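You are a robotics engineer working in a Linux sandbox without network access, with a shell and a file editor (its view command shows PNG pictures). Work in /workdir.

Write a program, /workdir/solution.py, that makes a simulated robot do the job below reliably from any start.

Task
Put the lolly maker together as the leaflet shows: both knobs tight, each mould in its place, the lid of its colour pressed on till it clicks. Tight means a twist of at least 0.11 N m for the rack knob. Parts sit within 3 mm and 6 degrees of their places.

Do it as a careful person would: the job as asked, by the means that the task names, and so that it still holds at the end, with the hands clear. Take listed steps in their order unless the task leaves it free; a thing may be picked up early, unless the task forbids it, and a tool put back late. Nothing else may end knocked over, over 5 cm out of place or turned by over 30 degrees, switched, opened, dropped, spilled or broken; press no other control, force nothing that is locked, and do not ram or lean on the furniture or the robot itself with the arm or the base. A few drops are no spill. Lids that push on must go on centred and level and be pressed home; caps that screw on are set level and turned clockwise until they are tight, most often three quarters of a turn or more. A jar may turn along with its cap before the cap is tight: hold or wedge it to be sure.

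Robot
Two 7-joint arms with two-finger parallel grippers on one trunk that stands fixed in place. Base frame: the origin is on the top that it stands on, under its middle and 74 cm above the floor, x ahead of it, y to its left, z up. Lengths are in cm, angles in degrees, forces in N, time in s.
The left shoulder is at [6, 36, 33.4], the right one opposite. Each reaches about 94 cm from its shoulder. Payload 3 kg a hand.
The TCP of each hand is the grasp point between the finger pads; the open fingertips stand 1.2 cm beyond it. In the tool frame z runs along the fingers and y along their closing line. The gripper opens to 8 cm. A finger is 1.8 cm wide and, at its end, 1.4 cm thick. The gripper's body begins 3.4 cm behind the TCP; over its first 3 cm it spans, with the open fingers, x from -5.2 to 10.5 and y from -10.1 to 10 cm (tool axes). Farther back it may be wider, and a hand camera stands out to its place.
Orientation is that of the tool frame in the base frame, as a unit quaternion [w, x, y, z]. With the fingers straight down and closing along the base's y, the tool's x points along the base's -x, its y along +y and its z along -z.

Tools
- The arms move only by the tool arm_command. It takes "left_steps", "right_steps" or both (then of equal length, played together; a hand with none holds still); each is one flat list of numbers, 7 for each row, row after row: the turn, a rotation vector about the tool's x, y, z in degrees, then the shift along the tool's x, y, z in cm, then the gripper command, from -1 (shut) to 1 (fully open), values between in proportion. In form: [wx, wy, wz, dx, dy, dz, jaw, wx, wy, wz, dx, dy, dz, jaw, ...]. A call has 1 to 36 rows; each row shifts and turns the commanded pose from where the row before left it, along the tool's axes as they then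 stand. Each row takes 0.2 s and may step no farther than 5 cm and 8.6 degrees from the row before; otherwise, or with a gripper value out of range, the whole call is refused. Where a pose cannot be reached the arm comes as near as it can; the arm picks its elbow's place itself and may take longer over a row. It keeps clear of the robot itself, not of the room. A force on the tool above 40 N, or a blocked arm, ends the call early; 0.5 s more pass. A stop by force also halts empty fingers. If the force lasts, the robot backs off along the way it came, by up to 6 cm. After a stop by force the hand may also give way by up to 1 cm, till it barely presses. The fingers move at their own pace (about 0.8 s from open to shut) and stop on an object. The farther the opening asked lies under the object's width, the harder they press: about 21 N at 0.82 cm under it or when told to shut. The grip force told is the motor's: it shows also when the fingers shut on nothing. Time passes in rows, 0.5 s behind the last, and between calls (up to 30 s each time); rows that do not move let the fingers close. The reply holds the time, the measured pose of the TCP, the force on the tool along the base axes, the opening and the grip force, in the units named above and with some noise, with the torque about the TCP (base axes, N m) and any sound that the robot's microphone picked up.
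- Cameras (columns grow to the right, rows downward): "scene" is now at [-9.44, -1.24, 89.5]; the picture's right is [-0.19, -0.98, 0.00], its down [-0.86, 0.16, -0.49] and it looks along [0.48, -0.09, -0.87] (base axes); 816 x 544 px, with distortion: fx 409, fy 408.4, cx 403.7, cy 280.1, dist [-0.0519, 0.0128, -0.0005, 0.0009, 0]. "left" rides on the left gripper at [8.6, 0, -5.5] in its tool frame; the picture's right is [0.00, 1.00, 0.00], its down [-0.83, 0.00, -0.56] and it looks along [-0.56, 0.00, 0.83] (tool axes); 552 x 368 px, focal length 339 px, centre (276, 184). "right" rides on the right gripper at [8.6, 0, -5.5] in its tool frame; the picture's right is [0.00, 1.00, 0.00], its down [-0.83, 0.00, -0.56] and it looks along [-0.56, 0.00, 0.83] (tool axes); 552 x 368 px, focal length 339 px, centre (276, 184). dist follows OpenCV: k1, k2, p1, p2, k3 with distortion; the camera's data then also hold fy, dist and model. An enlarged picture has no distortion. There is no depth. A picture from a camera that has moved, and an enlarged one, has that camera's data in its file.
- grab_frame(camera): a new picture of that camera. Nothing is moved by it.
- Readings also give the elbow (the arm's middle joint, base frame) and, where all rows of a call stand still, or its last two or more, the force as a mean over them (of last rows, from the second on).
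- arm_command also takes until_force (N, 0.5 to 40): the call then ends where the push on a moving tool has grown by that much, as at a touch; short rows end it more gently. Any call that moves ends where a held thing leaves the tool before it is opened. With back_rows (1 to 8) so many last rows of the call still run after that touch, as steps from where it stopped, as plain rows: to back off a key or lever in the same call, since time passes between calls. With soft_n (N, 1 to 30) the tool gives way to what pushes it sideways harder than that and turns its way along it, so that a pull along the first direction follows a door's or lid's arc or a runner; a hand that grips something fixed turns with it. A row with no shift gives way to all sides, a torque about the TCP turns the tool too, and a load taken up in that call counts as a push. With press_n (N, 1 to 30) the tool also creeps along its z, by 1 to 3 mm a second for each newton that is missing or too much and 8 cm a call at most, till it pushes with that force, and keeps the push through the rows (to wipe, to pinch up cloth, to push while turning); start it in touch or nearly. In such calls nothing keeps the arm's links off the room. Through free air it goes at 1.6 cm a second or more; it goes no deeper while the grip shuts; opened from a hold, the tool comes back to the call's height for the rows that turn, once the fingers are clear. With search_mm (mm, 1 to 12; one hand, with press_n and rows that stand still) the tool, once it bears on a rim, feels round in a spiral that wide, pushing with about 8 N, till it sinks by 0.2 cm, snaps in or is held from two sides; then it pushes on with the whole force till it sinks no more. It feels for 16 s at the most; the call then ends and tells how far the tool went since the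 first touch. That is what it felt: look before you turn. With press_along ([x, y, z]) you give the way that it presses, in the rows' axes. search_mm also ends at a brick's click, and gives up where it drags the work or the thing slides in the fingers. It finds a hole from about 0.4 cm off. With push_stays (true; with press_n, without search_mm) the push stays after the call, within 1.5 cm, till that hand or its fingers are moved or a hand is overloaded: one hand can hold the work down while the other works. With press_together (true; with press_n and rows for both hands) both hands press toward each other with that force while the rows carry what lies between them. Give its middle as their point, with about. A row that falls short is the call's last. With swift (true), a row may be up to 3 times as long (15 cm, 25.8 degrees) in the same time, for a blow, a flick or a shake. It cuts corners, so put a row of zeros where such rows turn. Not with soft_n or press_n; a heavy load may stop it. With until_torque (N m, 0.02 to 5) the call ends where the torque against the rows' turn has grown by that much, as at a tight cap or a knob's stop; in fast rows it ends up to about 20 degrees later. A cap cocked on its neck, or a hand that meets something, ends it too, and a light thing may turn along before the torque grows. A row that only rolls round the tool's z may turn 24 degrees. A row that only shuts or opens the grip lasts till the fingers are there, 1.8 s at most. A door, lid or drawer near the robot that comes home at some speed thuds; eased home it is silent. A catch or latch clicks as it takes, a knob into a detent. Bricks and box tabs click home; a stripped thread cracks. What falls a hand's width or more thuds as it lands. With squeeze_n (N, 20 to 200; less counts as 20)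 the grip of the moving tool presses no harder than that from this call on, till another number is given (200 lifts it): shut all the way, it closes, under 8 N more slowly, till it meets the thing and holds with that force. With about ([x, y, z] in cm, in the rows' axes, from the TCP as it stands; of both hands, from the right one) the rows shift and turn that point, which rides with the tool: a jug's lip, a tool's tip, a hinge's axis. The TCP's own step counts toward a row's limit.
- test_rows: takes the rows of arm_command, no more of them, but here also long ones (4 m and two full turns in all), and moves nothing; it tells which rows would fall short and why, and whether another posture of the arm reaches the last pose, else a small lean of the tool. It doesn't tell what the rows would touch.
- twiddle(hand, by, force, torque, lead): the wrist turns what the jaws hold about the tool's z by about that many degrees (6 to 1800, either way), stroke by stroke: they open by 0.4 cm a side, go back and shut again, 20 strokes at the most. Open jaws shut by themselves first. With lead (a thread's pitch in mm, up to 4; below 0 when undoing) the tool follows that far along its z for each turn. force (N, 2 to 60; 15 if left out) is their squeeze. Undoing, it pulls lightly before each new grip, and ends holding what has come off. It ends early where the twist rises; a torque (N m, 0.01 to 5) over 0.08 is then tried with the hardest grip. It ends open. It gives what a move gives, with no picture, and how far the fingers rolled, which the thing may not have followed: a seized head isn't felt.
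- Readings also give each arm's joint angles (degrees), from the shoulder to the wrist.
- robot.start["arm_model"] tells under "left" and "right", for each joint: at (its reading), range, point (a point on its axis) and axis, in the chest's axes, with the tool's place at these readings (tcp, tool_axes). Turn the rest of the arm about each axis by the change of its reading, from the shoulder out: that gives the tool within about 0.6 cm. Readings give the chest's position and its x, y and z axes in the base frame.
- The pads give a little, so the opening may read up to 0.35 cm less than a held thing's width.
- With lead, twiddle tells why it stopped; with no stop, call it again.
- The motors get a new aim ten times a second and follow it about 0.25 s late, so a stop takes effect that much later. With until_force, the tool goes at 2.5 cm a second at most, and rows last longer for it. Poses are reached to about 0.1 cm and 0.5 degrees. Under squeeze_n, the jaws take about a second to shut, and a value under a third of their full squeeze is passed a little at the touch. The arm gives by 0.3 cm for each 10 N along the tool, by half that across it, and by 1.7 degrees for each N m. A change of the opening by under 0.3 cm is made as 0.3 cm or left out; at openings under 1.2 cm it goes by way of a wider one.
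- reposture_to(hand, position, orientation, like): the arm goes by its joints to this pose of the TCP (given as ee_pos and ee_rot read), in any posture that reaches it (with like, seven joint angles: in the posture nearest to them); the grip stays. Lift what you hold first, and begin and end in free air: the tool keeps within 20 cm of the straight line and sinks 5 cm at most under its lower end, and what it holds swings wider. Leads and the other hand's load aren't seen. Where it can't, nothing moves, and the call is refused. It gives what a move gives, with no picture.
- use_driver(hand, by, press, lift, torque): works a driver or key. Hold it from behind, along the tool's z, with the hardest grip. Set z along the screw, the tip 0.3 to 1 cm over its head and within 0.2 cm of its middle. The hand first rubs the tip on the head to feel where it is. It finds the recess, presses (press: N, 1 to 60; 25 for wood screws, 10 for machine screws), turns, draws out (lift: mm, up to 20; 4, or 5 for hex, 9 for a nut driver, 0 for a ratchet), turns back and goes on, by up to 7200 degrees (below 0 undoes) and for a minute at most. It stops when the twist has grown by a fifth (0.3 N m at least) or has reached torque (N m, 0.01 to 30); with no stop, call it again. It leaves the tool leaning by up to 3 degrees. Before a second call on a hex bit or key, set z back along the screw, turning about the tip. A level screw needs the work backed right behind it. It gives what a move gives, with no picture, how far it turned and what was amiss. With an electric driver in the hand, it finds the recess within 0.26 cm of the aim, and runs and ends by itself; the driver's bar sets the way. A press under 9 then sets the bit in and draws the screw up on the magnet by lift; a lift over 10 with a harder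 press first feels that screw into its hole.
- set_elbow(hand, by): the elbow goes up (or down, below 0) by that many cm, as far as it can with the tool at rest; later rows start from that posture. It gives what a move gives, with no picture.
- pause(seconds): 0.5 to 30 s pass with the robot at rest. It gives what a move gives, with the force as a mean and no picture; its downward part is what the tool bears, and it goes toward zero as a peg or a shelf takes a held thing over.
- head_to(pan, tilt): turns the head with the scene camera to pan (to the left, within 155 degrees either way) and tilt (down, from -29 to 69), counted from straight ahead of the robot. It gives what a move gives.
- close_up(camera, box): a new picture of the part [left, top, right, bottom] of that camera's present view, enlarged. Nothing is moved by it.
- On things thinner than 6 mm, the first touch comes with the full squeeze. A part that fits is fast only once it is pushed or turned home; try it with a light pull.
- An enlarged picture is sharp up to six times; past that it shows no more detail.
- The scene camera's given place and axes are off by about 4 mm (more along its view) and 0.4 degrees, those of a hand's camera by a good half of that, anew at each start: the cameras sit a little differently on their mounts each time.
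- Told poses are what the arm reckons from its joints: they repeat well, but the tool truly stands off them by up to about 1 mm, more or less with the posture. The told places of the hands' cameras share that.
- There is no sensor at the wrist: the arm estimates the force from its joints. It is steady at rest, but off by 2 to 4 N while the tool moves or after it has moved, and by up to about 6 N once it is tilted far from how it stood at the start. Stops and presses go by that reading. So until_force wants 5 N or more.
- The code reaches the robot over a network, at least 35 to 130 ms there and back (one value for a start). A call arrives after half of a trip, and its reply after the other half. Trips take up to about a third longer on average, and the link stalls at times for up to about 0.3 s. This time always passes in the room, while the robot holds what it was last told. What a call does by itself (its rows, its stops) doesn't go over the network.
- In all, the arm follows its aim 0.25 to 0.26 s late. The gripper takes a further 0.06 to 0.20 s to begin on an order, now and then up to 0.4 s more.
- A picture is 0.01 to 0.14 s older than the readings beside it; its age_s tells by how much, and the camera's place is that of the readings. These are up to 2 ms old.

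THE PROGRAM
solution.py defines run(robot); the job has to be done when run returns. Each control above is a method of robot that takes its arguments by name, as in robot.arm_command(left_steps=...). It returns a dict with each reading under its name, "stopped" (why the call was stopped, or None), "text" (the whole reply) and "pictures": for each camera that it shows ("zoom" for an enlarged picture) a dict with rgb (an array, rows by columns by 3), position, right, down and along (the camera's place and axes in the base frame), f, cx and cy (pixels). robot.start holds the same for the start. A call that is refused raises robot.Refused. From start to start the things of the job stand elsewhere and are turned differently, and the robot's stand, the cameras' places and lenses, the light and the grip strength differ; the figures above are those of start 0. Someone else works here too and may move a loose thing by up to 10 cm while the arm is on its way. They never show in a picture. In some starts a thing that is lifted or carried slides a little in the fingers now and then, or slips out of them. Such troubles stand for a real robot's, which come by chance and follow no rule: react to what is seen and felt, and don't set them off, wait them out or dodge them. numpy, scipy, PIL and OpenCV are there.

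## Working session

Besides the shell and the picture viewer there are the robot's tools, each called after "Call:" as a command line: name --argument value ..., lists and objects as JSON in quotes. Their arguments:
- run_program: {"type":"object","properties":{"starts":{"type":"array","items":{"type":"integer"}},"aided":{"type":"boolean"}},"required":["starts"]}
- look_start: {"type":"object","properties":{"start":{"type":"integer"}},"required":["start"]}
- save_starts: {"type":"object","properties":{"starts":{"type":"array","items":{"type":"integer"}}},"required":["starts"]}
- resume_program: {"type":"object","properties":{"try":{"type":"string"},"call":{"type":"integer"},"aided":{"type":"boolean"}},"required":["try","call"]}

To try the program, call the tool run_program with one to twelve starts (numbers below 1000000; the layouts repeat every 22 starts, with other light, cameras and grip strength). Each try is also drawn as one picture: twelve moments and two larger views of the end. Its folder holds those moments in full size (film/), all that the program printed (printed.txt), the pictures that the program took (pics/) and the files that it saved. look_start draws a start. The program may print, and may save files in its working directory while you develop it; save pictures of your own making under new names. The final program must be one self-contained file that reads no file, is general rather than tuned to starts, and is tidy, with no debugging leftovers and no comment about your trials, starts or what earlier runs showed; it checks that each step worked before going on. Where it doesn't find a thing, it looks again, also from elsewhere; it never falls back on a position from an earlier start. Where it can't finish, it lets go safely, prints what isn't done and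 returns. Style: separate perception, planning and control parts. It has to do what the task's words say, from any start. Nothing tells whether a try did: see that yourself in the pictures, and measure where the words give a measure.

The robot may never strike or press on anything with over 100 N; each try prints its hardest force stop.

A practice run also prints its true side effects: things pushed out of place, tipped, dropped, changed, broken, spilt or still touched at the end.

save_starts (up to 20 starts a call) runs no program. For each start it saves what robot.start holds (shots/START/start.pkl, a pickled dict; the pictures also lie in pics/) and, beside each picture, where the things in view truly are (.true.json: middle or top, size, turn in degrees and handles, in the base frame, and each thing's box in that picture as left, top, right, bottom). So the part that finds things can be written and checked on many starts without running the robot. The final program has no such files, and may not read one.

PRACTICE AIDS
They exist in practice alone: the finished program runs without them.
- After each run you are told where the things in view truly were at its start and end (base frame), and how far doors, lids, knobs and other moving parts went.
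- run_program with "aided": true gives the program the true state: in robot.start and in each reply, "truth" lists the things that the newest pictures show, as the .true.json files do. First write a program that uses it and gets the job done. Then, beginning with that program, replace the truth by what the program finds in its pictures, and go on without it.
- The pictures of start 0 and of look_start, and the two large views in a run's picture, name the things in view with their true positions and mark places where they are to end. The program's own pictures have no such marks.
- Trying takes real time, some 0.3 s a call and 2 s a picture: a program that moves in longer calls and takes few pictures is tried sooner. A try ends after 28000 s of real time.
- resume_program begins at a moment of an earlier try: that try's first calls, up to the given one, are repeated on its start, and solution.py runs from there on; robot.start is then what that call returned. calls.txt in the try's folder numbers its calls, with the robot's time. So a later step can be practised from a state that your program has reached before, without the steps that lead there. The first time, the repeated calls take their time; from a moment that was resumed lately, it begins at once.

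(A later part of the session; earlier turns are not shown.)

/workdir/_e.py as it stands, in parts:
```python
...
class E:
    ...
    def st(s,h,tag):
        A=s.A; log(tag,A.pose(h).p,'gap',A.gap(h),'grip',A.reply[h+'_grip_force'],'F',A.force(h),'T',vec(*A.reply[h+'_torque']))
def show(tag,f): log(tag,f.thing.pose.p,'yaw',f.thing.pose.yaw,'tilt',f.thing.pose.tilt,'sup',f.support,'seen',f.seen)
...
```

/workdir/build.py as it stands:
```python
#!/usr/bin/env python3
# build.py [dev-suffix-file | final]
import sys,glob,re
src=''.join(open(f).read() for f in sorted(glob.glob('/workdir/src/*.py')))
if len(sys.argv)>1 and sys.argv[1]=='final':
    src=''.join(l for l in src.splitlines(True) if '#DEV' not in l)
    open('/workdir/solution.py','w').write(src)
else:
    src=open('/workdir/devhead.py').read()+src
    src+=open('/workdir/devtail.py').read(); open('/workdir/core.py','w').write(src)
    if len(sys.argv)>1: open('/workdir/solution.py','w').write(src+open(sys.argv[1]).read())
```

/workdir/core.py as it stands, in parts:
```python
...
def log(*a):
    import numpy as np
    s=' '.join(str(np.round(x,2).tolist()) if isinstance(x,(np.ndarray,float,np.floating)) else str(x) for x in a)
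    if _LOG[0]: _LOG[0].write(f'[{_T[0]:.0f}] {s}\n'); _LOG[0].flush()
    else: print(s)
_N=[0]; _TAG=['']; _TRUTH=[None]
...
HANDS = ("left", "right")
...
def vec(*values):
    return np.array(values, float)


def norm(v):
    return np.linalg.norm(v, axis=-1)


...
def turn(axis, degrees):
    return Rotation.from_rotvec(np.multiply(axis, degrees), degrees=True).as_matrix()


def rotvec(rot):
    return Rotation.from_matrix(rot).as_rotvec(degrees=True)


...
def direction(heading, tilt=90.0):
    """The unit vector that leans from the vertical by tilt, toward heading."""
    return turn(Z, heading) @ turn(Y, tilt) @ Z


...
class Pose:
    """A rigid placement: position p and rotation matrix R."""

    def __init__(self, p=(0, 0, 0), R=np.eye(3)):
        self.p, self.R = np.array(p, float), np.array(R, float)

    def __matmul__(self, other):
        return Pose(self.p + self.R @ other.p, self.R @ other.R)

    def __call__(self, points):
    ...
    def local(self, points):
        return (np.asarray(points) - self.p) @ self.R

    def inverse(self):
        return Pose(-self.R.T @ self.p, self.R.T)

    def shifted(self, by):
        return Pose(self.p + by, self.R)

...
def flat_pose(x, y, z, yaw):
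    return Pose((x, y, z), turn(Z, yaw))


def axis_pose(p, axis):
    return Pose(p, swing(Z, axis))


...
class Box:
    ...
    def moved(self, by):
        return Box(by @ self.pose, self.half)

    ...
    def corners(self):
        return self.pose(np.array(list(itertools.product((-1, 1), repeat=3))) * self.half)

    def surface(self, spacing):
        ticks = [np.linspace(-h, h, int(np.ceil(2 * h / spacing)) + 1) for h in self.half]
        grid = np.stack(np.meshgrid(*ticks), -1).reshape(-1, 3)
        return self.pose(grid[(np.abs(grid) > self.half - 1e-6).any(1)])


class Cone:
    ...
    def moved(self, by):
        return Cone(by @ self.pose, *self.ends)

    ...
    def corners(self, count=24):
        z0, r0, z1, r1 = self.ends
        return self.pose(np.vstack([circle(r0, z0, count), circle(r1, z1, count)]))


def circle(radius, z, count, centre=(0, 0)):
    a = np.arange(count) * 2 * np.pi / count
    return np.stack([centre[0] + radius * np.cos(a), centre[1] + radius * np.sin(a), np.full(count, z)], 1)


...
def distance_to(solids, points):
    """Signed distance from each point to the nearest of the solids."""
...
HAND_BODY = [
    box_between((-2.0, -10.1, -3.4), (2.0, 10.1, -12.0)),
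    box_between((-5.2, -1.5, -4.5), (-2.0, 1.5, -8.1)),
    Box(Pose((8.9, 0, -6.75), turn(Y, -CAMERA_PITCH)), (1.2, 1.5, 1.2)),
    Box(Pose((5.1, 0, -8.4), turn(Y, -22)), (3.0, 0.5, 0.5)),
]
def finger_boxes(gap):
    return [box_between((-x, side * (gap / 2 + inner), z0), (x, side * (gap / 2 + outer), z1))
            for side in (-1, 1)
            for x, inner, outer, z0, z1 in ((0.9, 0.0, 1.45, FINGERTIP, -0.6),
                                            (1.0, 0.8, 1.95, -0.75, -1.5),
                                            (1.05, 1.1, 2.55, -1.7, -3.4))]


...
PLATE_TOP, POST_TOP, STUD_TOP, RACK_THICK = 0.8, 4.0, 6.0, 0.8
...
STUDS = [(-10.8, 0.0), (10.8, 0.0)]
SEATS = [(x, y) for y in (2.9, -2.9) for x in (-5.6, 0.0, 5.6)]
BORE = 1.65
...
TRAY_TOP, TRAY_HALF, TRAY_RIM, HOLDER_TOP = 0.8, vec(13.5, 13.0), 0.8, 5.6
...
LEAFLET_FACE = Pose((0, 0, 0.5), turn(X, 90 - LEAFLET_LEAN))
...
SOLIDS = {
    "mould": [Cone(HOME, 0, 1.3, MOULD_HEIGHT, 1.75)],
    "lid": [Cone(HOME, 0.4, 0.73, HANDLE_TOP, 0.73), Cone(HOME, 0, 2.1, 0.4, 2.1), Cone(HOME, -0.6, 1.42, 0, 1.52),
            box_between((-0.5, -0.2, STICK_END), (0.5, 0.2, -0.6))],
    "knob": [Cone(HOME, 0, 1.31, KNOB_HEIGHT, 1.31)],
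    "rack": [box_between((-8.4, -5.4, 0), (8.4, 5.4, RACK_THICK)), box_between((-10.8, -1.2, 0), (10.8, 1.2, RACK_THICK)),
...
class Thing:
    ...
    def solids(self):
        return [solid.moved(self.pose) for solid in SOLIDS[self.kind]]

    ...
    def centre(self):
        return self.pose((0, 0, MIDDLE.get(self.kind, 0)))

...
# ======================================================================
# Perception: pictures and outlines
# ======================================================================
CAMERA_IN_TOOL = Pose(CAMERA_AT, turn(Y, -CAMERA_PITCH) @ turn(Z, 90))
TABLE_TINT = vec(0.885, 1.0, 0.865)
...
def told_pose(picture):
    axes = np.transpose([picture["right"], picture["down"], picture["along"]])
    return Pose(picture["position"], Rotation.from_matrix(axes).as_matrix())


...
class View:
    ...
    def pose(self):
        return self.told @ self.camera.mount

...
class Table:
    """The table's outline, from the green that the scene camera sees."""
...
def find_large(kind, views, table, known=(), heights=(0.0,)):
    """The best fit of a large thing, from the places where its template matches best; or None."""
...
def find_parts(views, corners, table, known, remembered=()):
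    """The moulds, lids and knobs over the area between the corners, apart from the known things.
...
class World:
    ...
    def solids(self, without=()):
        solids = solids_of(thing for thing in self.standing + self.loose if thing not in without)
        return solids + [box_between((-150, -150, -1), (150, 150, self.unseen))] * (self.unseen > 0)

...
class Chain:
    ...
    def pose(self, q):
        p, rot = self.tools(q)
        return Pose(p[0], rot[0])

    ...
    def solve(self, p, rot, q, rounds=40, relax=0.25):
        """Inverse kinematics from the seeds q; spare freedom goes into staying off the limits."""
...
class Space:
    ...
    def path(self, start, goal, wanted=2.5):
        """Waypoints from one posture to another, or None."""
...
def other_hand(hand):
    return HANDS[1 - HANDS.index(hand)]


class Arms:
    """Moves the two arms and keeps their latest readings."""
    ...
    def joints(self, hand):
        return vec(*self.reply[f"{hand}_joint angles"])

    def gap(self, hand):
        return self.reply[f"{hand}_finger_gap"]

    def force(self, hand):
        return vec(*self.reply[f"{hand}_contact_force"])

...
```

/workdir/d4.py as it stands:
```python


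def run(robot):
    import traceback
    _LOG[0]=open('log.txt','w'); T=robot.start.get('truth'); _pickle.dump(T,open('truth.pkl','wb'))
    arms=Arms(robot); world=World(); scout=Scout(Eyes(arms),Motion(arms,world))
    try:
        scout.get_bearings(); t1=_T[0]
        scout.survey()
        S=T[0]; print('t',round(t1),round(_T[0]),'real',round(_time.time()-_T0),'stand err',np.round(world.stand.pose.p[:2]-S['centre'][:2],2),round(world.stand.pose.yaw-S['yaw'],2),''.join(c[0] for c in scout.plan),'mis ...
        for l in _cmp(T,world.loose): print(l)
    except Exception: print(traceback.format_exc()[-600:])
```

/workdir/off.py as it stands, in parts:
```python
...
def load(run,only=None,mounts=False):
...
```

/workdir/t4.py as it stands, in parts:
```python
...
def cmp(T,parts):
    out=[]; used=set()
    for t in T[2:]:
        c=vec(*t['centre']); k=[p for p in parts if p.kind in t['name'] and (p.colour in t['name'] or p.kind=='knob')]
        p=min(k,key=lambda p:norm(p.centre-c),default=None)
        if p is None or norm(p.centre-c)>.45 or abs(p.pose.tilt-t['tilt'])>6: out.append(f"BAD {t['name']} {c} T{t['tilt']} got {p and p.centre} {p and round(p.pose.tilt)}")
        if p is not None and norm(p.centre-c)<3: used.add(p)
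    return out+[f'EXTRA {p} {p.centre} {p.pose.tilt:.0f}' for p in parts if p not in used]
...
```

Call:
run_program --starts '[0,1,2,3,4,5]' --aided true

```text
start 0: the program ran to its end; ended at 0 s after 0 calls; force stops 0; side effects: none; picture: runs/020_start0/film.png
truly, at the start (base frame, cm): lolly stand middle [46.5, 0.4, 3.0], turned 40.0 degrees; mould rack middle [22.3, -17.3, 2.2], turned 45.0 degrees; red lolly mould middle [28.1, -24.9, 4.1], turned 45.0 degrees; yellow lolly mould middle [47.3, -14.2, 3.3], turned 116.0 degrees; green lolly mould middle [31.0, -35.1, 4.1], turned 155.0 degrees; green lolly mould middle [18.2, -7.6, 3.3], turned -63.0 degrees; red lolly mould middle [29.1, -42.7, 1.5], turned 43.0 degrees; yellow lolly mould middle [55.4, -11.6, 3.3], turned 75.0 degrees; rack knob middle [78.0, 12.1, 1.6], turned 1.0 degrees; rack knob middle [80.3, 17.8, 1.6], turned 35.0 degrees; red lolly lid middle [70.6, 22.3, 5.5], turned 47.0 degrees; yellow lolly lid middle [71.3, 1.1, 2.3], turned 147.0 degrees; green lolly lid middle [70.2, 32.9, 5.5], turned 47.0 degrees; green lolly lid middle [77.0, 33.0, 3.1], turned -106.0 degrees; red lolly lid middle [65.1, 27.3, 5.5], turned 47.0 degrees; yellow lolly lid middle [75.7, 27.8, 5.5], turned 47.0 degrees
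truly, at the end (base frame, cm): lolly stand middle [46.5, 0.4, 3.0], turned 40.0 degrees; mould rack middle [22.3, -17.3, 2.2], turned 45.0 degrees; red lolly mould middle [28.1, -24.9, 4.1], turned 45.0 degrees; yellow lolly mould middle [47.3, -14.2, 3.3], turned 116.0 degrees; green lolly mould middle [31.0, -35.1, 4.1], turned 155.0 degrees; green lolly mould middle [18.2, -7.6, 3.3], turned -63.0 degrees; red lolly mould middle [29.1, -42.7, 1.5], turned 43.0 degrees; yellow lolly mould middle [55.4, -11.6, 3.3], turned 75.0 degrees; rack knob middle [78.0, 12.1, 1.6], turned 1.0 degrees; rack knob middle [80.3, 17.8, 1.6], turned 35.0 degrees; red lolly lid middle [70.6, 22.3, 5.5], turned 47.0 degrees; yellow lolly lid middle [71.3, 1.1, 2.3], turned 147.0 degrees; green lolly lid middle [70.2, 32.9, 5.5], turned 47.0 degrees; green lolly lid middle [77.0, 33.0, 3.1], turned -106.0 degrees; red lolly lid middle [65.1, 27.3, 5.5], turned 47.0 degrees; yellow lolly lid middle [75.7, 27.8, 5.5], turned 47.0 degrees
^^^^^^^^^^^^^^
  File "solution.py", line 1259, in go
    path = self.space(hand).path(arms.joints(hand), q)
           ~~~~~~~~~~^^^^^^
  File "solution.py", line 1247, in space
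    return Space(chains[hand], self.world.solids(), chains[other],
                               ~~~~~~~~~~~~~~~~~^^
  File "solution.py", line 872, in solids
    return solids + [box_between((-150, -150, -1), (150, 150, self.unseen))] * (self.unseen > 0)
                    ~~~~~~~~~~~~~~~~~~~~~~~~~~~~~~~~~~~~~~~~~~~~~~~~~~~~~~~~~^~~~~~~~~~~~~~~~~~~
TypeError: can't multiply sequence by non-int of type 'numpy.bool'

start 1: the program ran to its end; ended at 0 s after 0 calls; force stops 0; side effects: none; picture: runs/020_start1/film.png
truly, at the start (base frame, cm): lolly stand middle [45.8, 3.1, 3.0], turned 54.0 degrees; mould rack middle [20.9, -16.0, 2.2], turned 46.0 degrees; red lolly mould middle [26.9, -23.4, 4.1], turned 46.0 degrees; yellow lolly mould middle [34.9, -26.2, 4.1], turned -125.0 degrees; green lolly mould middle [32.5, -37.0, 3.3], turned 146.0 degrees; green lolly mould middle [60.1, 0.1, 3.3], turned -100.0 degrees; red lolly mould middle [52.3, -17.5, 3.3], turned 140.0 degrees; yellow lolly mould middle [45.3, -20.7, 3.3], turned 8.0 degrees; rack knob middle [54.0, 29.0, 0.8], turned 47.0 degrees; rack knob middle [77.3, 10.5, 1.6], turned 119.0 degrees; red lolly lid middle [71.4, 22.6, 5.5], turned 45.0 degrees; yellow lolly lid middle [62.3, 34.6, 2.2], turned -39.0 degrees; green lolly lid middle [71.4, 33.2, 5.5], turned 45.0 degrees; green lolly lid middle [82.0, 39.4, 2.3], turned 51.0 degrees; red lolly lid middle [66.1, 27.9, 5.5], turned 45.0 degrees; yellow lolly lid middle [76.7, 27.9, 5.5], turned 45.0 degrees
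truly, at the end (base frame, cm): lolly stand middle [45.8, 3.1, 3.0], turned 54.0 degrees; mould rack middle [20.9, -16.0, 2.2], turned 46.0 degrees; red lolly mould middle [26.9, -23.4, 4.1], turned 46.0 degrees; yellow lolly mould middle [34.9, -26.2, 4.1], turned -125.0 degrees; green lolly mould middle [32.5, -37.0, 3.3], turned 146.0 degrees; green lolly mould middle [60.1, 0.1, 3.3], turned -100.0 degrees; red lolly mould middle [52.3, -17.5, 3.3], turned 140.0 degrees; yellow lolly mould middle [45.3, -20.7, 3.3], turned 8.0 degrees; rack knob middle [54.0, 29.0, 0.8], turned 47.0 degrees; rack knob middle [77.3, 10.5, 1.6], turned 119.0 degrees; red lolly lid middle [71.4, 22.6, 5.5], turned 45.0 degrees; yellow lolly lid middle [62.3, 34.6, 2.2], turned -39.0 degrees; green lolly lid middle [71.4, 33.2, 5.5], turned 45.0 degrees; green lolly lid middle [82.0, 39.4, 2.3], turned 51.0 degrees; red lolly lid middle [66.1, 27.9, 5.5], turned 45.0 degrees; yellow lolly lid middle [76.7, 27.9, 5.5], turned 45.0 degrees
^^^^^^^^^^^^^^
  File "solution.py", line 1259, in go
    path = self.space(hand).path(arms.joints(hand), q)
           ~~~~~~~~~~^^^^^^
  File "solution.py", line 1247, in space
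    return Space(chains[hand], self.world.solids(), chains[other],
                               ~~~~~~~~~~~~~~~~~^^
  File "solution.py", line 872, in solids
    return solids + [box_between((-150, -150, -1), (150, 150, self.unseen))] * (self.unseen > 0)
                    ~~~~~~~~~~~~~~~~~~~~~~~~~~~~~~~~~~~~~~~~~~~~~~~~~~~~~~~~~^~~~~~~~~~~~~~~~~~~
TypeError: can't multiply sequence by non-int of type 'numpy.bool'

start 2: the program ran to its end; ended at 0 s after 0 calls; force stops 0; side effects: none; picture: runs/020_start2/film.png
truly, at the start (base frame, cm): lolly stand middle [45.2, 3.9, 3.0], turned 34.0 degrees; mould rack middle [22.3, -17.3, 2.2], turned 45.0 degrees; red lolly mould middle [28.1, -24.9, 4.1], turned 45.0 degrees; yellow lolly mould middle [59.6, -8.8, 3.3], turned -144.0 degrees; green lolly mould middle [43.4, -28.9, 3.3], turned 129.0 degrees; green lolly mould middle [37.5, -15.5, 4.1], turned -124.0 degrees; red lolly mould middle [24.9, -44.4, 3.3], turned 114.0 degrees; yellow lolly mould middle [49.6, -11.2, 3.3], turned -157.0 degrees; rack knob middle [70.3, 14.9, 1.6], turned 39.0 degrees; rack knob middle [86.8, 16.9, 0.8], turned -155.0 degrees; red lolly lid middle [71.4, 22.6, 5.5], turned 45.0 degrees; yellow lolly lid middle [56.8, 32.6, 2.3], turned 136.0 degrees; green lolly lid middle [71.4, 33.2, 5.5], turned 45.0 degrees; green lolly lid middle [66.0, 38.2, 2.2], turned -122.0 degrees; red lolly lid middle [66.1, 27.9, 5.5], turned 45.0 degrees; yellow lolly lid middle [76.7, 27.9, 5.5], turned 45.0 degrees
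truly, at the end (base frame, cm): lolly stand middle [45.2, 3.9, 3.0], turned 34.0 degrees; mould rack middle [22.3, -17.3, 2.2], turned 45.0 degrees; red lolly mould middle [28.1, -24.9, 4.1], turned 45.0 degrees; yellow lolly mould middle [59.6, -8.8, 3.3], turned -144.0 degrees; green lolly mould middle [43.4, -28.9, 3.3], turned 129.0 degrees; green lolly mould middle [37.5, -15.5, 4.1], turned -124.0 degrees; red lolly mould middle [24.9, -44.4, 3.3], turned 114.0 degrees; yellow lolly mould middle [49.6, -11.2, 3.3], turned -157.0 degrees; rack knob middle [70.3, 14.9, 1.6], turned 39.0 degrees; rack knob middle [86.8, 16.9, 0.8], turned -155.0 degrees; red lolly lid middle [71.4, 22.6, 5.5], turned 45.0 degrees; yellow lolly lid middle [56.8, 32.6, 2.3], turned 136.0 degrees; green lolly lid middle [71.4, 33.2, 5.5], turned 45.0 degrees; green lolly lid middle [66.0, 38.2, 2.2], turned -122.0 degrees; red lolly lid middle [66.1, 27.9, 5.5], turned 45.0 degrees; yellow lolly lid middle [76.7, 27.9, 5.5], turned 45.0 degrees
^^^^^^^^^^^^^^
  File "solution.py", line 1259, in go
    path = self.space(hand).path(arms.joints(hand), q)
           ~~~~~~~~~~^^^^^^
  File "solution.py", line 1247, in space
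    return Space(chains[hand], self.world.solids(), chains[other],
                               ~~~~~~~~~~~~~~~~~^^
  File "solution.py", line 872, in solids
    return solids + [box_between((-150, -150, -1), (150, 150, self.unseen))] * (self.unseen > 0)
                    ~~~~~~~~~~~~~~~~~~~~~~~~~~~~~~~~~~~~~~~~~~~~~~~~~~~~~~~~~^~~~~~~~~~~~~~~~~~~
TypeError: can't multiply sequence by non-int of type 'numpy.bool'

start 3: the program ran to its end; ended at 0 s after 0 calls; force stops 0; side effects: none; picture: runs/020_start3/film.png
truly, at the start (base frame, cm): lolly stand middle [45.2, 4.8, 3.0], turned 57.0 degrees; mould rack middle [21.1, -19.1, 2.2], turned 44.0 degrees; red lolly mould middle [26.8, -26.7, 4.1], turned 44.0 degrees; yellow lolly mould middle [60.6, 2.4, 3.3], turned 13.0 degrees; green lolly mould middle [10.7, -14.1, 3.3], turned 139.0 degrees; green lolly mould middle [22.0, -4.5, 3.3], turned -125.0 degrees; red lolly mould middle [22.3, -36.5, 4.1], turned -171.0 degrees; yellow lolly mould middle [50.6, -15.2, 3.3], turned -46.0 degrees; rack knob middle [87.0, 24.4, 1.6], turned 104.0 degrees; rack knob middle [72.6, 6.1, 1.6], turned -116.0 degrees; red lolly lid middle [71.6, 16.5, 3.1], turned -130.0 degrees; yellow lolly lid middle [66.4, 12.0, 3.1], turned -42.0 degrees; green lolly lid middle [71.8, 32.4, 5.5], turned 42.0 degrees; green lolly lid middle [62.9, 39.3, 2.3], turned 92.0 degrees; red lolly lid middle [66.2, 27.4, 5.5], turned 42.0 degrees; yellow lolly lid middle [81.1, 24.0, 3.1], turned -46.0 degrees
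truly, at the end (base frame, cm): lolly stand middle [45.2, 4.8, 3.0], turned 57.0 degrees; mould rack middle [21.1, -19.1, 2.2], turned 44.0 degrees; red lolly mould middle [26.8, -26.7, 4.1], turned 44.0 degrees; yellow lolly mould middle [60.6, 2.4, 3.3], turned 13.0 degrees; green lolly mould middle [10.7, -14.1, 3.3], turned 139.0 degrees; green lolly mould middle [22.0, -4.5, 3.3], turned -125.0 degrees; red lolly mould middle [22.3, -36.5, 4.1], turned -171.0 degrees; yellow lolly mould middle [50.6, -15.2, 3.3], turned -46.0 degrees; rack knob middle [87.0, 24.4, 1.6], turned 104.0 degrees; rack knob middle [72.6, 6.1, 1.6], turned -116.0 degrees; red lolly lid middle [71.6, 16.5, 3.1], turned -130.0 degrees; yellow lolly lid middle [66.4, 12.0, 3.1], turned -42.0 degrees; green lolly lid middle [71.8, 32.4, 5.5], turned 42.0 degrees; green lolly lid middle [62.9, 39.3, 2.3], turned 92.0 degrees; red lolly lid middle [66.2, 27.4, 5.5], turned 42.0 degrees; yellow lolly lid middle [81.1, 24.0, 3.1], turned -46.0 degrees
^^^^^^^^^^^^^^
  File "solution.py", line 1259, in go
    path = self.space(hand).path(arms.joints(hand), q)
           ~~~~~~~~~~^^^^^^
  File "solution.py", line 1247, in space
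    return Space(chains[hand], self.world.solids(), chains[other],
                               ~~~~~~~~~~~~~~~~~^^
  File "solution.py", line 872, in solids
    return solids + [box_between((-150, -150, -1), (150, 150, self.unseen))] * (self.unseen > 0)
                    ~~~~~~~~~~~~~~~~~~~~~~~~~~~~~~~~~~~~~~~~~~~~~~~~~~~~~~~~~^~~~~~~~~~~~~~~~~~~
TypeError: can't multiply sequence by non-int of type 'numpy.bool'

start 4: the program ran to its end; ended at 0 s after 0 calls; force stops 0; side effects: none; picture: runs/020_start4/film.png
truly, at the start (base frame, cm): lolly stand middle [42.9, 5.9, 3.0], turned 36.0 degrees; mould rack middle [22.5, -16.4, 2.2], turned 44.0 degrees; red lolly mould middle [28.3, -24.0, 4.1], turned 44.0 degrees; yellow lolly mould middle [56.7, 0.2, 3.3], turned -33.0 degrees; green lolly mould middle [19.3, -42.2, 1.5], turned 78.0 degrees; green lolly mould middle [35.5, -26.1, 4.1], turned 44.0 degrees; red lolly mould middle [54.6, -17.1, 3.3], turned 46.0 degrees; yellow lolly mould middle [40.4, -20.3, 4.1], turned -9.0 degrees; rack knob middle [76.8, 8.6, 1.2], turned 148.0 degrees; rack knob middle [86.4, 32.6, 0.8], turned -24.0 degrees; red lolly lid middle [71.2, 14.7, 3.1], turned -152.0 degrees; yellow lolly lid middle [80.7, 23.8, 3.0], turned 146.0 degrees; green lolly lid middle [71.4, 33.2, 5.5], turned 45.0 degrees; green lolly lid middle [70.0, 42.4, 2.3], turned -36.0 degrees; red lolly lid middle [66.1, 27.9, 5.5], turned 45.0 degrees; yellow lolly lid middle [76.7, 27.9, 5.5], turned 45.0 degrees
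truly, at the end (base frame, cm): lolly stand middle [42.9, 5.9, 3.0], turned 36.0 degrees; mould rack middle [22.5, -16.4, 2.2], turned 44.0 degrees; red lolly mould middle [28.3, -24.0, 4.1], turned 44.0 degrees; yellow lolly mould middle [56.7, 0.2, 3.3], turned -33.0 degrees; green lolly mould middle [19.3, -42.2, 1.5], turned 78.0 degrees; green lolly mould middle [35.5, -26.1, 4.1], turned 44.0 degrees; red lolly mould middle [54.6, -17.1, 3.3], turned 46.0 degrees; yellow lolly mould middle [40.4, -20.3, 4.1], turned -9.0 degrees; rack knob middle [76.8, 8.6, 1.2], turned 148.0 degrees; rack knob middle [86.4, 32.6, 0.8], turned -24.0 degrees; red lolly lid middle [71.2, 14.7, 3.1], turned -152.0 degrees; yellow lolly lid middle [80.7, 23.8, 3.0], turned 146.0 degrees; green lolly lid middle [71.4, 33.2, 5.5], turned 45.0 degrees; green lolly lid middle [70.0, 42.4, 2.3], turned -36.0 degrees; red lolly lid middle [66.1, 27.9, 5.5], turned 45.0 degrees; yellow lolly lid middle [76.7, 27.9, 5.5], turned 45.0 degrees
^^^^^^^^^^^^^^
  File "solution.py", line 1259, in go
    path = self.space(hand).path(arms.joints(hand), q)
           ~~~~~~~~~~^^^^^^
  File "solution.py", line 1247, in space
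    return Space(chains[hand], self.world.solids(), chains[other],
                               ~~~~~~~~~~~~~~~~~^^
  File "solution.py", line 872, in solids
    return solids + [box_between((-150, -150, -1), (150, 150, self.unseen))] * (self.unseen > 0)
                    ~~~~~~~~~~~~~~~~~~~~~~~~~~~~~~~~~~~~~~~~~~~~~~~~~~~~~~~~~^~~~~~~~~~~~~~~~~~~
TypeError: can't multiply sequence by non-int of type 'numpy.bool'

start 5: the program ran to its end; ended at 0 s after 0 calls; force stops 0; side effects: none; picture: runs/020_start5/film.png
truly, at the start (base frame, cm): lolly stand middle [44.1, 1.1, 3.0], turned 45.0 degrees; mould rack middle [22.3, -17.3, 2.2], turned 45.0 degrees; red lolly mould middle [28.1, -24.9, 4.1], turned 45.0 degrees; yellow lolly mould middle [58.9, -8.6, 3.3], turned 178.0 degrees; green lolly mould middle [23.4, -41.1, 3.3], turned -85.0 degrees; green lolly mould middle [46.8, -16.5, 3.3], turned 168.0 degrees; red lolly mould middle [25.0, -32.6, 4.1], turned -69.0 degrees; yellow lolly mould middle [22.8, -2.4, 3.3], turned 111.0 degrees; rack knob middle [79.9, 11.5, 1.1], turned 107.0 degrees; rack knob middle [73.3, 6.3, 1.6], turned 68.0 degrees; red lolly lid middle [71.4, 22.6, 5.5], turned 45.0 degrees; yellow lolly lid middle [67.9, -3.8, 2.3], turned -78.0 degrees; green lolly lid middle [71.4, 33.2, 5.5], turned 45.0 degrees; green lolly lid middle [66.1, 49.2, 2.3], turned -127.0 degrees; red lolly lid middle [66.1, 27.9, 5.5], turned 45.0 degrees; yellow lolly lid middle [76.7, 27.9, 5.5], turned 45.0 degrees
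truly, at the end (base frame, cm): lolly stand middle [44.1, 1.1, 3.0], turned 45.0 degrees; mould rack middle [22.3, -17.3, 2.2], turned 45.0 degrees; red lolly mould middle [28.1, -24.9, 4.1], turned 45.0 degrees; yellow lolly mould middle [58.9, -8.6, 3.3], turned 178.0 degrees; green lolly mould middle [23.4, -41.1, 3.3], turned -85.0 degrees; green lolly mould middle [46.8, -16.5, 3.3], turned 168.0 degrees; red lolly mould middle [25.0, -32.6, 4.1], turned -69.0 degrees; yellow lolly mould middle [22.8, -2.4, 3.3], turned 111.0 degrees; rack knob middle [79.9, 11.5, 1.1], turned 107.0 degrees; rack knob middle [73.3, 6.3, 1.6], turned 68.0 degrees; red lolly lid middle [71.4, 22.6, 5.5], turned 45.0 degrees; yellow lolly lid middle [67.9, -3.8, 2.3], turned -78.0 degrees; green lolly lid middle [71.4, 33.2, 5.5], turned 45.0 degrees; green lolly lid middle [66.1, 49.2, 2.3], turned -127.0 degrees; red lolly lid middle [66.1, 27.9, 5.5], turned 45.0 degrees; yellow lolly lid middle [76.7, 27.9, 5.5], turned 45.0 degrees
^^^^^^^^^^^^^^
  File "solution.py", line 1259, in go
    path = self.space(hand).path(arms.joints(hand), q)
           ~~~~~~~~~~^^^^^^
  File "solution.py", line 1247, in space
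    return Space(chains[hand], self.world.solids(), chains[other],
                               ~~~~~~~~~~~~~~~~~^^
  File "solution.py", line 872, in solids
    return solids + [box_between((-150, -150, -1), (150, 150, self.unseen))] * (self.unseen > 0)
                    ~~~~~~~~~~~~~~~~~~~~~~~~~~~~~~~~~~~~~~~~~~~~~~~~~~~~~~~~~^~~~~~~~~~~~~~~~~~~
TypeError: can't multiply sequence by non-int of type 'numpy.bool'
```

```bash
cd /workdir && sed -i 's/\] \* (self.unseen > 0)/] * bool(self.unseen)/' src/15_world.py && cat > mock.py <<'E'
"""Kinematic stand-in for the robot with a ray-cast picture, to shake out logic errors (dev only)."""
from core import *
import core,pickle,json,os
class Refused(Exception): pass
RGB={'red':(.6,.08,.07),'yellow':(.7,.58,.08),'green':(.1,.45,.18),'blue':(.1,.22,.6),'wood':(.5,.37,.24),'white':(.8,.8,.8),'grey':(.45,.45,.47)}
def hit(s,o,d):
    o=s.pose.local(o); d=d@s.pose.R+1e-12
    if isinstance(s,Box):
        a,b=(-s.half-o)/d,(s.half-o)/d; lo=np.minimum(a,b); t=lo.max(-1); ok=t<np.maximum(a,b).min(-1)
        return np.where(ok&(t>.5),t,np.inf),np.abs(s.pose.R[2][lo.argmax(-1)])
    z0,r0,z1,r1=s.ends; k=(r1-r0)/(z1-z0); ro=r0+k*(o[2]-z0); rd=k*d[...,2]
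    A=d[...,0]**2+d[...,1]**2-rd**2; B=o[0]*d[...,0]+o[1]*d[...,1]-ro*rd; C=o[0]**2+o[1]**2-ro**2
    D=B*B-A*C; t=(-B-np.sqrt(np.maximum(D,0)))/A; z=o[2]+t*d[...,2]
    t=np.where((D>0)&(z>z0)&(z<z1)&(t>.5),t,np.inf); sh=np.full(t.shape,.4)
    for zz,r in ((z0,r0),(z1,r1)):
        u=(zz-o[2])/d[...,2]; m=(norm(o[:2]+u[...,None]*d[...,:2])<r)&(u<t)&(u>.5); t=np.where(m,u,t); sh=np.where(m,1.,sh)
    return t,sh
def points_of(t):
    P=[]
    for s in SOLIDS[t.kind]:
        if isinstance(s,Box): P.append(s.surface(.3))
        else:
            z0,r0,z1,r1=s.ends; P+=[s.pose(circle(np.interp(z,(z0,z1),(r0,r1)),z,24)) for z in np.linspace(z0,z1,int((z1-z0)/.3)+2)]
    P=np.vstack(P)
    if t.kind=='rack': P=P[np.all([norm(P[:,:2]-h)>BORE for h in SEATS],0)&np.all([norm(P[:,:2]-h)>.5 for h in STUDS],0)]
    return P
class Sim:
    Refused=Refused
    def __init__(s,n,things,seed=0,slips=0.):
        s.start=pickle.load(open(f'shots/{n}/start.pkl','rb')); s.things=things; s.t=0.; s.rng=np.random.default_rng(seed); s.slips=slips
        A=Arms(s); s.ch=A.chains; s.q={h:A.joints(h) for h in HANDS}; s.gap={h:8. for h in HANDS}; s.held={}; s.spin={}; s.warned=set(); s.heard=None; s.clicked=set(); s.calls=0
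        s.P={t.kind:points_of(t) for t in things if t.kind in('mould','lid','knob','rack')}; s.stand=[t for t in things if t.kind=='stand'][0]; s.tool={h:s.ch[h].pose(s.q[h]) for h in HANDS}
        s.start.update(s.reply())
    def warn(s,*a):
        if a[:3] not in s.warned: s.warned.add(a[:3]); log('SIM',*a)
    def reply(s,stopped=None,**more):
        r={'t':s.t,'stopped':stopped,'text':''}; s.calls+=1
        for h in HANDS:
            p=s.tool[h]; x,y,z,w=Rotation.from_matrix(p.R).as_quat()
            r.update({h+'_ee_pos':p.p.tolist(),h+'_ee_rot':[w,x,y,z],h+'_joint angles':s.q[h].tolist(),h+'_finger_gap':s.gap[h],h+'_contact_force':[0,0,0],h+'_torque':[0,0,0],h+'_grip_force':21.*(h in s.held)})
        if s.heard: r['heard'],s.heard=s.heard,None
        return {**r,**more}
    def render(s,eye,f,c,size):
        u,v=np.meshgrid(np.arange(size[0])+.5,np.arange(size[1])+.5); d=np.stack([(u-c[0])/f,(v-c[1])/f,0*u+1],-1)@eye.R.T
        T=np.where(d[...,2]<0,-eye.p[2]/np.minimum(d[...,2],-1e-9),1e5); p=(eye.p+T[...,None]*d)@turn(Z,45)
        im=np.where(((p[...,0]<95)&(p[...,0]>-25)&(p[...,1]>-54)&(p[...,1]<40))[...,None],TABLE_TINT*.42,vec(.25,.22,.3))
        hands=[(b.moved(s.tool[h]),None) for h in HANDS for b in finger_boxes(s.gap[h])+HAND_BODY[:2]]
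        for so,t in [(so,t) for t in s.things for so in t.solids[:2 if t.kind=='leaflet' else 9]]+hands:
            q=eye.local(so.corners())
            if q[:,2].max()<1: continue
            uv=c+f*q[:,:2]/np.maximum(q[:,2:],.3); lo=np.clip(uv.min(0)-2,0,size).astype(int); hi=np.clip(uv.max(0)+2,0,size).astype(int)
            if (hi<=lo).any(): continue
            w=np.s_[lo[1]:hi[1],lo[0]:hi[0]]; tt,sh=hit(so,eye.p,d[w]); m=tt<T[w]
            if not m.any(): continue
            col=np.tile(vec(*RGB[t.colour]) if t else vec(.1,.1,.1),(m.sum(),1))
            if t:
                L=t.pose.local(eye.p+tt[m][:,None]*d[w][m]); dl=d[w][m]@t.pose.R
                if t.kind=='tray': col[(np.abs(L[:,:2])<TRAY_HALF-TRAY_RIM).all(1)]=RGB['grey']
                if t.kind=='stand': col[(L[:,1]<-5.79)&(abs(L[:,0])<5)]=RGB['blue']
                if t.kind=='leaflet':
                    F=LEAFLET_FACE.local(L); col[:]=.75
                    for (x,y),k in zip(SEATS,s.plan): col[(norm(F[:,:2]-(13+x*.6,4.5+y*.6))<1)&(abs(F[:,2])<.05)]=RGB[k]
                thru=np.zeros(len(L),bool)
                if t.kind=='stand': thru=norm(np.maximum(abs(L[:,:2])-(10.7,4),0))>1.81
                if t.kind=='rack':
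                    E=L+dl*((np.where(dl[:,2]<0,0,RACK_THICK)-L[:,2])/dl[:,2])[:,None]
                    thru=np.any([(norm(L[:,:2]-h)<BORE)&(norm(E[:,:2]-h)<BORE) for h in SEATS],0)
                m[m]=~thru; col=col[~thru]
            T[w][m]=tt[m]; im[w][m]=col*(.75+.25*sh[m])[:,None]
        im=cv2.GaussianBlur(im,(0,0),.7)+s.rng.normal(0,.004,im.shape)
        return {'rgb':np.clip(im*255,0,255).astype(np.uint8),'position':eye.p,'right':eye.R[:,0],'down':eye.R[:,1],'along':eye.R[:,2],'f':f,'cx':c[0],'cy':c[1]}
    plan='red yellow green green red yellow'.split()
    def lens(s,n):
        L=s.start['pictures'][n]; return (s.tool[n]@CAMERA_IN_TOOL if n in HANDS else told_pose(L)),L['f'],vec(L['cx'],L['cy']),L['rgb'].shape[1::-1]
    def grab_frame(s,camera): return {'pictures':{camera:s.render(*s.lens(camera))}}
    def close_up(s,camera,box):
        e,f,c,size=s.lens(camera); k=size[0]/(box[2]-box[0]); return {'pictures':{'zoom':s.render(e,f*k,(c-box[:2])*k,size)}}
    def inside(s,t,P):
        d=distance_to(t.solids,P); L=t.pose.local(P)
        if t.kind=='rack': d=np.max([d,*(BORE+.1-norm(L[:,:2]-h) for h in SEATS)],0)
        if t.kind=='mould': d=np.where(L[:,2]>.2,np.maximum(d,1.75-norm(L[:,:2])-.1*(L[:,2]<6)),d)
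        if t.kind=='holders': d=np.max([d,*(1.75-norm(L[:,:2]-(x,y)) for x in(-3.75,3.75) for y in(0,7.5))],0)
        return d.min()
    def touch(s,h):
        """deepest overlap of the hand or its load with anything"""
        tool=s.tool[h]; own=s.held.get(h,(None,))[0]; out=[(9,None,None)]
        H=tool(np.vstack([b.surface(.7) for b in finger_boxes(s.gap[h])+HAND_BODY])); out.append((H[:,2].min(),'hand','table'))
        fixed=own is not None and s.is_fixed(own); P=own.pose(s.P[own.kind]) if own and not fixed else None
        if P is not None: out.append((P[:,2].min(),own,'table'))
        for t in s.things:
            if t is own or norm(t.centre-tool.p)>45: continue
            out.append((s.inside(t,H),'hand',t))
            if P is not None:
                d=s.inside(t,P)
                if t.kind=='stand' and own.kind=='knob': d=max(d,0) if s.stud(own) is None else own.pose.p[2]-5.35
                out.append((d,own,t))
        o=other_hand(h); out.append((distance_to([b.moved(s.tool[o]) for b in finger_boxes(s.gap[o])+HAND_BODY],H).min(),'hand','other hand'))
        return min(out,key=lambda e:e[0])
    def stud(s,t):
        L=s.stand.pose.local(t.centre); return next((k for k in STUDS if norm(L[:2]-k)<.25),None)
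    def is_fixed(s,t): return t in s.spin or t in s.clicked or (t.kind=='rack' and any(k.kind=='knob' for k in s.spin))
    def place(s,h,q,pose=None):
        before=s.tool[h]; s.q[h]=q; s.tool[h]=pose or s.ch[h].pose(q)
        if h in s.held:
            t,rel=s.held[h]
            if t in s.spin: s.screw(t,rotvec(before.R.T@s.tool[h].R)[2])
            elif not s.is_fixed(t):
                t.pose=s.tool[h]@rel
                if t.centre[2]>9 and s.rng.random()<s.slips: log('SIM slip',t); del s.held[h]; s.gap[h]=0.; s.fall(t); return 'the held thing left the tool'
    def screw(s,t,by):
        s.spin[t]=min(s.spin[t]+by,2000); t.pose.p[2]=5.35-.55*s.spin[t]/2000
    def fall(s,t):
        L=s.stand.pose.inverse()@t.pose
        if t.kind=='knob' and s.stud(t) and L.p[2]<7: s.spin[t]=0; t.pose=s.stand.pose@Pose((*s.stud(t),5.35)); return
        for k,z,at in [('mould',PLATE_TOP,h) for h in SEATS]+[('lid',7.4,h) for h in SEATS]+[('rack',POST_TOP,(0,0))]:
            if t.kind==k and norm(L.p[:2]-at)<.35 and L.p[2]<z+2.5 and L.tilt<8: t.pose=s.stand.pose@flat_pose(*at,z,np.round(L.yaw/180)*180 if k=='rack' else L.yaw); return
        P=t.pose(s.P[t.kind]); others=[o for o in s.things if o is not t]
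        if min(P[:,2].min(),*(s.inside(o,P) for o in others))<.5 and (t.pose.tilt<10 or t.kind=='lid'): return
        log('SIM falls',t,t.centre)
        for k in range(300):
            ax=direction(s.rng.uniform(0,360),{'mould':86,'lid':115}.get(t.kind,0)); t.pose=axis_pose(t.centre+s.rng.normal(0,.5,3),ax); t.pose.p[2]-=t.pose(s.P[t.kind])[:,2].min()
            for z in (0,.8):
                t.pose.p[2]+=z
                if min(s.inside(o,t.pose(s.P[t.kind])) for o in others)>-.02 and norm(s.stand.pose.local(t.centre)/(1.6,1,9))>11: return
    def jaw(s,h,j):
        g=(j+1)*4; tool=s.tool[h]
        if h in s.held:
            if g>s.gap[h]+.2:
                t=s.held.pop(h)[0]; s.gap[h]=g
                if not s.is_fixed(t) and not any(t is e[0] for e in s.held.values()): s.fall(t)
            return
        for t in s.things:
            if t.kind in s.P and g<s.gap[h]:
                L=tool.local(t.pose(s.P[t.kind])); L=L[(abs(L[:,0])<.9)&(L[:,2]>-.6)&(L[:,2]<1.2)&(abs(L[:,1])<s.gap[h]/2)]
                if len(L) and np.ptp(L[:,1])>g:
                    off=(L[:,1].max()+L[:,1].min())/2
                    if abs(off)>.3: s.warn('off-centre grip',t,s.calls,off)
                    if not s.is_fixed(t): t.pose=t.pose.shifted(-off*tool.R[:,1])
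                    s.gap[h]=np.ptp(L[:,1]); s.held[h]=(t,tool.inverse()@t.pose); return
        s.gap[h]=g
    def rows(s,h,steps,swift=False):
        R=np.reshape(steps,(-1,7))
        if len(R)>36 or (norm(R[:,3:6])>5).any() or ((norm(R[:,:3])>8.6)&((norm(R[:,:2])>1e-6)|(abs(R[:,2])>24)|(norm(R[:,3:6])>0.3))).any() or (abs(R[:,6])>1).any(): raise Refused('bad rows')
        return R
    def arm_command(s,left_steps=None,right_steps=None,until_force=None,until_torque=None,press_n=None,**o):
        for h,steps in (('left',left_steps),('right',right_steps)):
            if steps is None: continue
            for r in s.rows(h,steps):
                s.t+=.2; n=int(norm(r[3:6])/(.1 if until_force else 1.))+1; p0=s.tool[h]; d0=s.touch(h)[0] if np.any(r[:6]) else 0
                for k in range(1,n+1) if np.any(r[:6]) else ():
                    g=p0@Pose(r[3:6]*k/n,turn(r[:3],k/n)); q,ok=s.ch[h].solve(g.p[None],g.R[None],s.q[h][None],14,.03)
                    if not ok[0]: s.warn('falls short',h,s.calls); return s.reply('the arm fell short')
                    why=s.place(h,q[0],g)
                    if why: return s.reply(why)
                    d,a,b=s.touch(h); own=s.held.get(h,(None,))[0]
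                    if until_torque and s.spin.get(own,0)>=2000: return s.reply('the twist at the wrist rose to the torque asked for')
                    if until_force and d<-.02 and d<d0-.01:
                        if own and own.kind=='lid' and getattr(b,'kind',0)=='mould' and norm(b.pose.local(own.pose.p)[:2])<.3: s.clicked.add(own); s.heard='snap'
                        return s.reply('the force on the tool rose')
                    if d<-.15: s.warn('collision',a,b,d,s.tool[h].p)
                s.jaw(h,r[6])
        s.t+=.5
        return s.reply()
    def test_rows(s,**k): return {}
    def pause(s,seconds): s.t+=seconds; return s.reply()
    def reposture_to(s,hand,position,orientation,like):
        q0=s.q[hand]; n=int(np.abs(like-q0).max()/4)+1; s.t+=1+n*.12
        for q in np.linspace(q0,like,n+1)[1:]:
            why=s.place(hand,q)
            if why: return s.reply(why)
            d,a,b=s.touch(hand)
            if d<-.1: s.warn('collision in transit',a,b,d,s.tool[hand].p)
        return s.reply()
    def twiddle(s,hand,by,force=15,torque=None,lead=0):
        s.jaw(hand,-1); t=s.held.get(hand,(None,))[0]; s.t+=by/15; why=None
        if t in s.spin:
            s.screw(t,by); why='the twist at the wrist rose to the torque asked for' if s.spin[t]>=2000 else None
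        s.jaw(hand,(s.gap[hand]+.8)/4-1); return s.reply(why,**{'fingers rolled':by})
def layout(n):
    if os.path.exists(f'lay/{n}.pkl'): return [Thing(k,c,Pose(p,R)) for k,c,p,R in pickle.load(open(f'lay/{n}.pkl','rb'))]
E
mkdir -p lay mk; ./build.py d4.py; cat > t6.py <<'E'
from off import *
import core,sys,mock
from t4 import cmp
core.log=lambda *a:None
for r in map(int,sys.argv[1:]):
    T,V,cams=load(f'runs/019_start{r}'); table=Table(V[0]); sv=[v for v in V if v.tag=='survey']
    L=find_large('leaflet',[V[0]]+[v for v in V if v.tag=='leaflet'],table).thing; S=find_large('stand',sv,table,[L]).thing
    H=find_large('holders',sv,table,[L]).thing; big=[L,S,H,Thing('tray','wood',H.pose)]; big.append(find_large('tray',sv,table,[L,*big[2:]]).thing); big.append(find_large('rack',sv,table,[L],(1.8,)).thing)
    parts=find_parts(sv,table.corners,table,big); print(r,*cmp(T,parts),sep='\n  ')
    pickle.dump([(t.kind,t.colour,t.pose.p,t.pose.R) for t in big+parts],open(f'lay/{r%22}.pkl','wb'))
E
time python t6.py 22 25
cat > m1.py <<'E'
import sys,os,core,mock,time
src=open(sys.argv[1]).read(); exec(src,core.__dict__)
for n in map(int,sys.argv[2:]):
    S=mock.Sim(n%22,mock.layout(n%22),n,float(os.environ.get('SLIP',0))); d=f'/workdir/mk/{n}'; os.system(f'rm -rf {d}; mkdir -p {d}'); os.chdir(d); core._N[0]=0
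    S.start['truth']=[{'name':str(t)+' x','centre':t.centre,'tilt':t.pose.tilt,'yaw':t.pose.yaw} for t in S.things[1:]]
    core.run(S); os.chdir('/workdir')
E
time python m1.py d4.py 0; cat mk/0/log.txt | cut -c1-200
```

```text
22
  BAD red lolly mould [ 28.1 -24.9   4.1] T0 got None None
  BAD green lolly mould [ 31.  -35.1   4.1] T0 got None None
  BAD green lolly mould [18.2 -7.6  3.3] T0 got None None
  BAD red lolly mould [ 29.1 -42.7   1.5] T86 got None None
  BAD yellow lolly mould [ 55.4 -11.6   3.3] T0 got [ 55.59 -11.27   2.73] 12
  BAD rack knob [78.  12.1  1.6] T0 got None None
  BAD rack knob [80.3 17.7  1.6] T0 got None None
  BAD red lolly lid [70.6 22.2  5.5] T0 got [70.91 22.47  5.32] 11
  BAD yellow lolly lid [71.3  1.1  2.3] T115 got [71.11  2.35  3.18] 114
  BAD green lolly lid [70.2 32.8  5.5] T0 got [70.93 32.65  7.03] 18
  BAD green lolly lid [77.  33.   3.1] T115 got [70.93 32.65  7.03] 18
  BAD red lolly lid [65.1 27.3  5.5] T0 got [70.91 22.47  5.32] 11
  BAD yellow lolly lid [75.7 27.7  5.5] T0 got [75.89 28.14  6.08] 1
25
  BAD red lolly mould [ 26.8 -26.7   4.1] T0 got [ 26.93 -27.31   4.07] 2
  BAD yellow lolly mould [60.6  2.4  3.3] T0 got [60.87  2.32  3.09] 174
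  BAD green lolly mould [ 10.7 -14.1   3.3] T0 got [ 10.8  -14.58   3.1 ] 3
  BAD green lolly mould [22.  -4.5  3.3] T0 got [22.33 -5.08  3.62] 0
  BAD red lolly mould [ 22.3 -36.5   4.1] T0 got [ 22.64 -36.87   4.09] 2
  BAD yellow lolly mould [ 50.6 -15.3   3.3] T0 got [ 50.67 -15.45   5.49] 175
  BAD rack knob [87.  24.4  1.6] T0 got None None
  BAD rack knob [72.6  6.   1.6] T0 got None None
  BAD red lolly lid [71.6 16.5  3.1] T115 got [66.75 27.57  6.26] 14
  BAD yellow lolly lid [66.4 12.   3.1] T115 got [66.88 12.01  2.9 ] 115
  BAD green lolly lid [71.8 32.4  5.5] T0 got None None
  BAD green lolly lid [62.9 39.2  2.3] T115 got None None
  BAD red lolly lid [66.2 27.3  5.5] T0 got [66.75 27.57  6.26] 14
  BAD yellow lolly lid [81.2 24.   3.1] T115 got [81.2  24.22  3.98] 113
t 92 289 real 56 stand err [-0.02 -0.  ] 0.02 ryggry missing 8
[6]   large leaflet [15.02, 27.42, 0.0] -126.0 0.46000000834465027 -> [15.12, 27.45, 0.0] -126.48 0.41 0.85
[6]   large leaflet [32.02, 18.42, 0.0] 54.0 0.4300000071525574 -> [31.99, 18.59, 0.0] 53.48 0.98 0.94
[6]   large leaflet [37.02, 27.42, 0.0] 60.0 0.3499999940395355 -> [35.51, 24.41, -0.0] 58.78 0.29 0.91
[19]   large leaflet [32.02, 19.42, 0.0] 54.0 0.6200000047683716 -> [31.93, 18.52, 0.0] 53.49 0.99 0.92
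[19]   large leaflet [17.02, 30.42, 0.0] -126.0 0.5299999713897705 -> [16.84, 29.57, 0.0] -126.59 0.46 0.95
[19]   large stand [46.52, 0.42, 0.0] 39.0 0.7599999904632568 -> [46.34, 0.51, 0.0] 39.42 0.97 0.74
[19] leaflet [31.93, 18.52, 0.0] 53.49 0.99 stand [46.34, 0.51, 0.0] 39.42 0.97
[50] calibrated left 5 [46.39, 0.46, 0.0] 39.53 0.96 [-0.02, -0.0, 0.0] [-0.01, 0.04, -0.02]
[84] calibrated right 5 [46.39, 0.46, -0.0] 39.51 0.96 [-0.01, -0.0, 0.0] [-0.01, 0.02, -0.01]
[84]   stripe {-1: np.float32(1.0), 1: np.float32(0.0)}
[92] plan ['red', 'yellow', 'green', 'green', 'red', 'yellow'] 0.92 [31.98, 18.47, 0.0] 53.5
[175]   large stand [46.52, 0.42, 0.0] 39.0 0.8700000047683716 -> [46.38, 0.44, 0.0] 39.53 0.97 0.82
[175]   large holders [70.52, 22.42, 0.0] 48.0 0.5400000214576721 -> [70.75, 22.68, -0.0] 47.05 0.88 0.62
[175]   large holders [65.02, 27.92, 0.0] -132.0 0.3799999952316284 -> [65.27, 27.79, -0.0] -132.95 0.63 0.85
[175]   large tray [26.52, -22.08, 0.0] 45.0 0.699999988079071 -> [26.74, -21.94, -0.0] 44.95 0.91 0.74
[175]   large rack [22.02, -17.08, 1.8] 45.0 0.7099999785423279 -> [22.03, -17.39, 1.45] 44.92 1.0 0.88
[175]   stock holders [70.75, 22.68, -0.0] tilt 0.0 head 47.05
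[175]   stock tray [70.75, 22.68, -0.0] tilt 0.0 head 47.05
[175]   stock tray [26.74, -21.94, -0.0] tilt 0.0 head 44.95
[175]   stock rack [22.04, -17.39, 1.45] tilt 0.05 head 44.92
[175]   stock red lid [70.9, 22.46, 5.35] tilt 11.09 head -160.63
[175]   stock yellow mould [55.59, -11.29, 2.74] tilt 11.94 head -136.56
[175]   stock yellow mould [47.13, -14.24, 3.3] tilt 0.3 head 2.65
[175]   stock yellow lid [71.12, 2.35, 3.19] tilt 114.42 head 124.94
[175]   stock yellow lid [75.88, 28.13, 6.11] tilt 1.29 head -1.43
[175]   stock green lid [70.92, 32.64, 7.06] tilt 17.62 head 141.82
[175] missing 8 sweep False []
[175]   large stand [46.52, 0.42, 0.0] 39.0 0.8700000047683716 -> [46.38, 0.44, 0.0] 39.53 0.97 0.82
[175]   large rack [22.02, -17.08, 1.8] 45.0 0.7099999785423279 -> [22.03, -17.39, 1.45] 44.92 1.0 0.88
[175]   stock holders [70.75, 22.68, -0.0] tilt 0.0 head 47.05
[175]   stock tray [70.75, 22.68, -0.0] tilt 0.0 head 47.05
[175]   stock tray [26.74, -21.94, -0.0] tilt 0.0 head 44.95
[175]   stock rack [22.04, -17.39, 1.45] tilt 0.05 head 44.92
[175]   stock red lid [70.9, 22.46, 5.35] tilt 11.1 head -160.69
[175]   stock yellow mould [55.59, -11.29, 2.74] tilt 11.94 head -136.56
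[175]   stock yellow mould [47.13, -14.24, 3.3] tilt 0.3 head 2.64
[175]   stock yellow lid [71.12, 2.35, 3.19] tilt 114.44 head 124.93
[175]   stock yellow lid [75.88, 28.14, 6.11] tilt 1.32 head -2.66
[175]   stock green lid [70.92, 32.64, 7.06] tilt 17.62 head 141.83
[175] missing 8 sweep True [[9.02, -20.58, 0.0], [33.02, -20.58, 0.0], [9.02, 3.42, 0.0], [33.02, 3.42, 0.0], [57.02, 3.42, 0.0], [9.02, 27.42, 0.0], [33.02, 27.42, 0.0], [57.02, 27.42, 0.0], [81.02, 
[289]   large stand [46.52, 0.42, 0.0] 39.0 0.8899999856948853 -> [46.37, 0.46, 0.0] 39.52 0.97 0.88
[289]   large rack [22.02, -17.08, 1.8] 45.0 0.7400000095367432 -> [22.03, -17.39, 1.45] 44.92 1.0 0.88
[289]   stock holders [70.75, 22.68, -0.0] tilt 0.0 head 47.05
[289]   stock tray [70.75, 22.68, -0.0] tilt 0.0 head 47.05
[289]   stock tray [26.74, -21.94, -0.0] tilt 0.0 head 44.95
[289]   stock rack [22.04, -17.39, 1.45] tilt 0.05 head 44.92
[289]   stock red lid [70.9, 22.47, 5.35] tilt 11.07 head -160.61
[289]   stock yellow mould [55.59, -11.29, 2.74] tilt 11.93 head -136.54
[289]   stock yellow mould [47.13, -14.24, 3.3] tilt 0.32 head 10.98
[289]   stock yellow lid [71.12, 2.35, 3.19] tilt 114.38 head 124.92
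[289]   stock yellow lid [75.89, 28.14, 6.1] tilt 1.4 head -2.79
[289]   stock green lid [70.93, 32.66, 7.06] tilt 17.58 head 141.98
real	0m21.285s
user	0m18.994s
sys	0m1.020s

real	0m56.517s
user	0m51.567s
sys	0m1.061s
```

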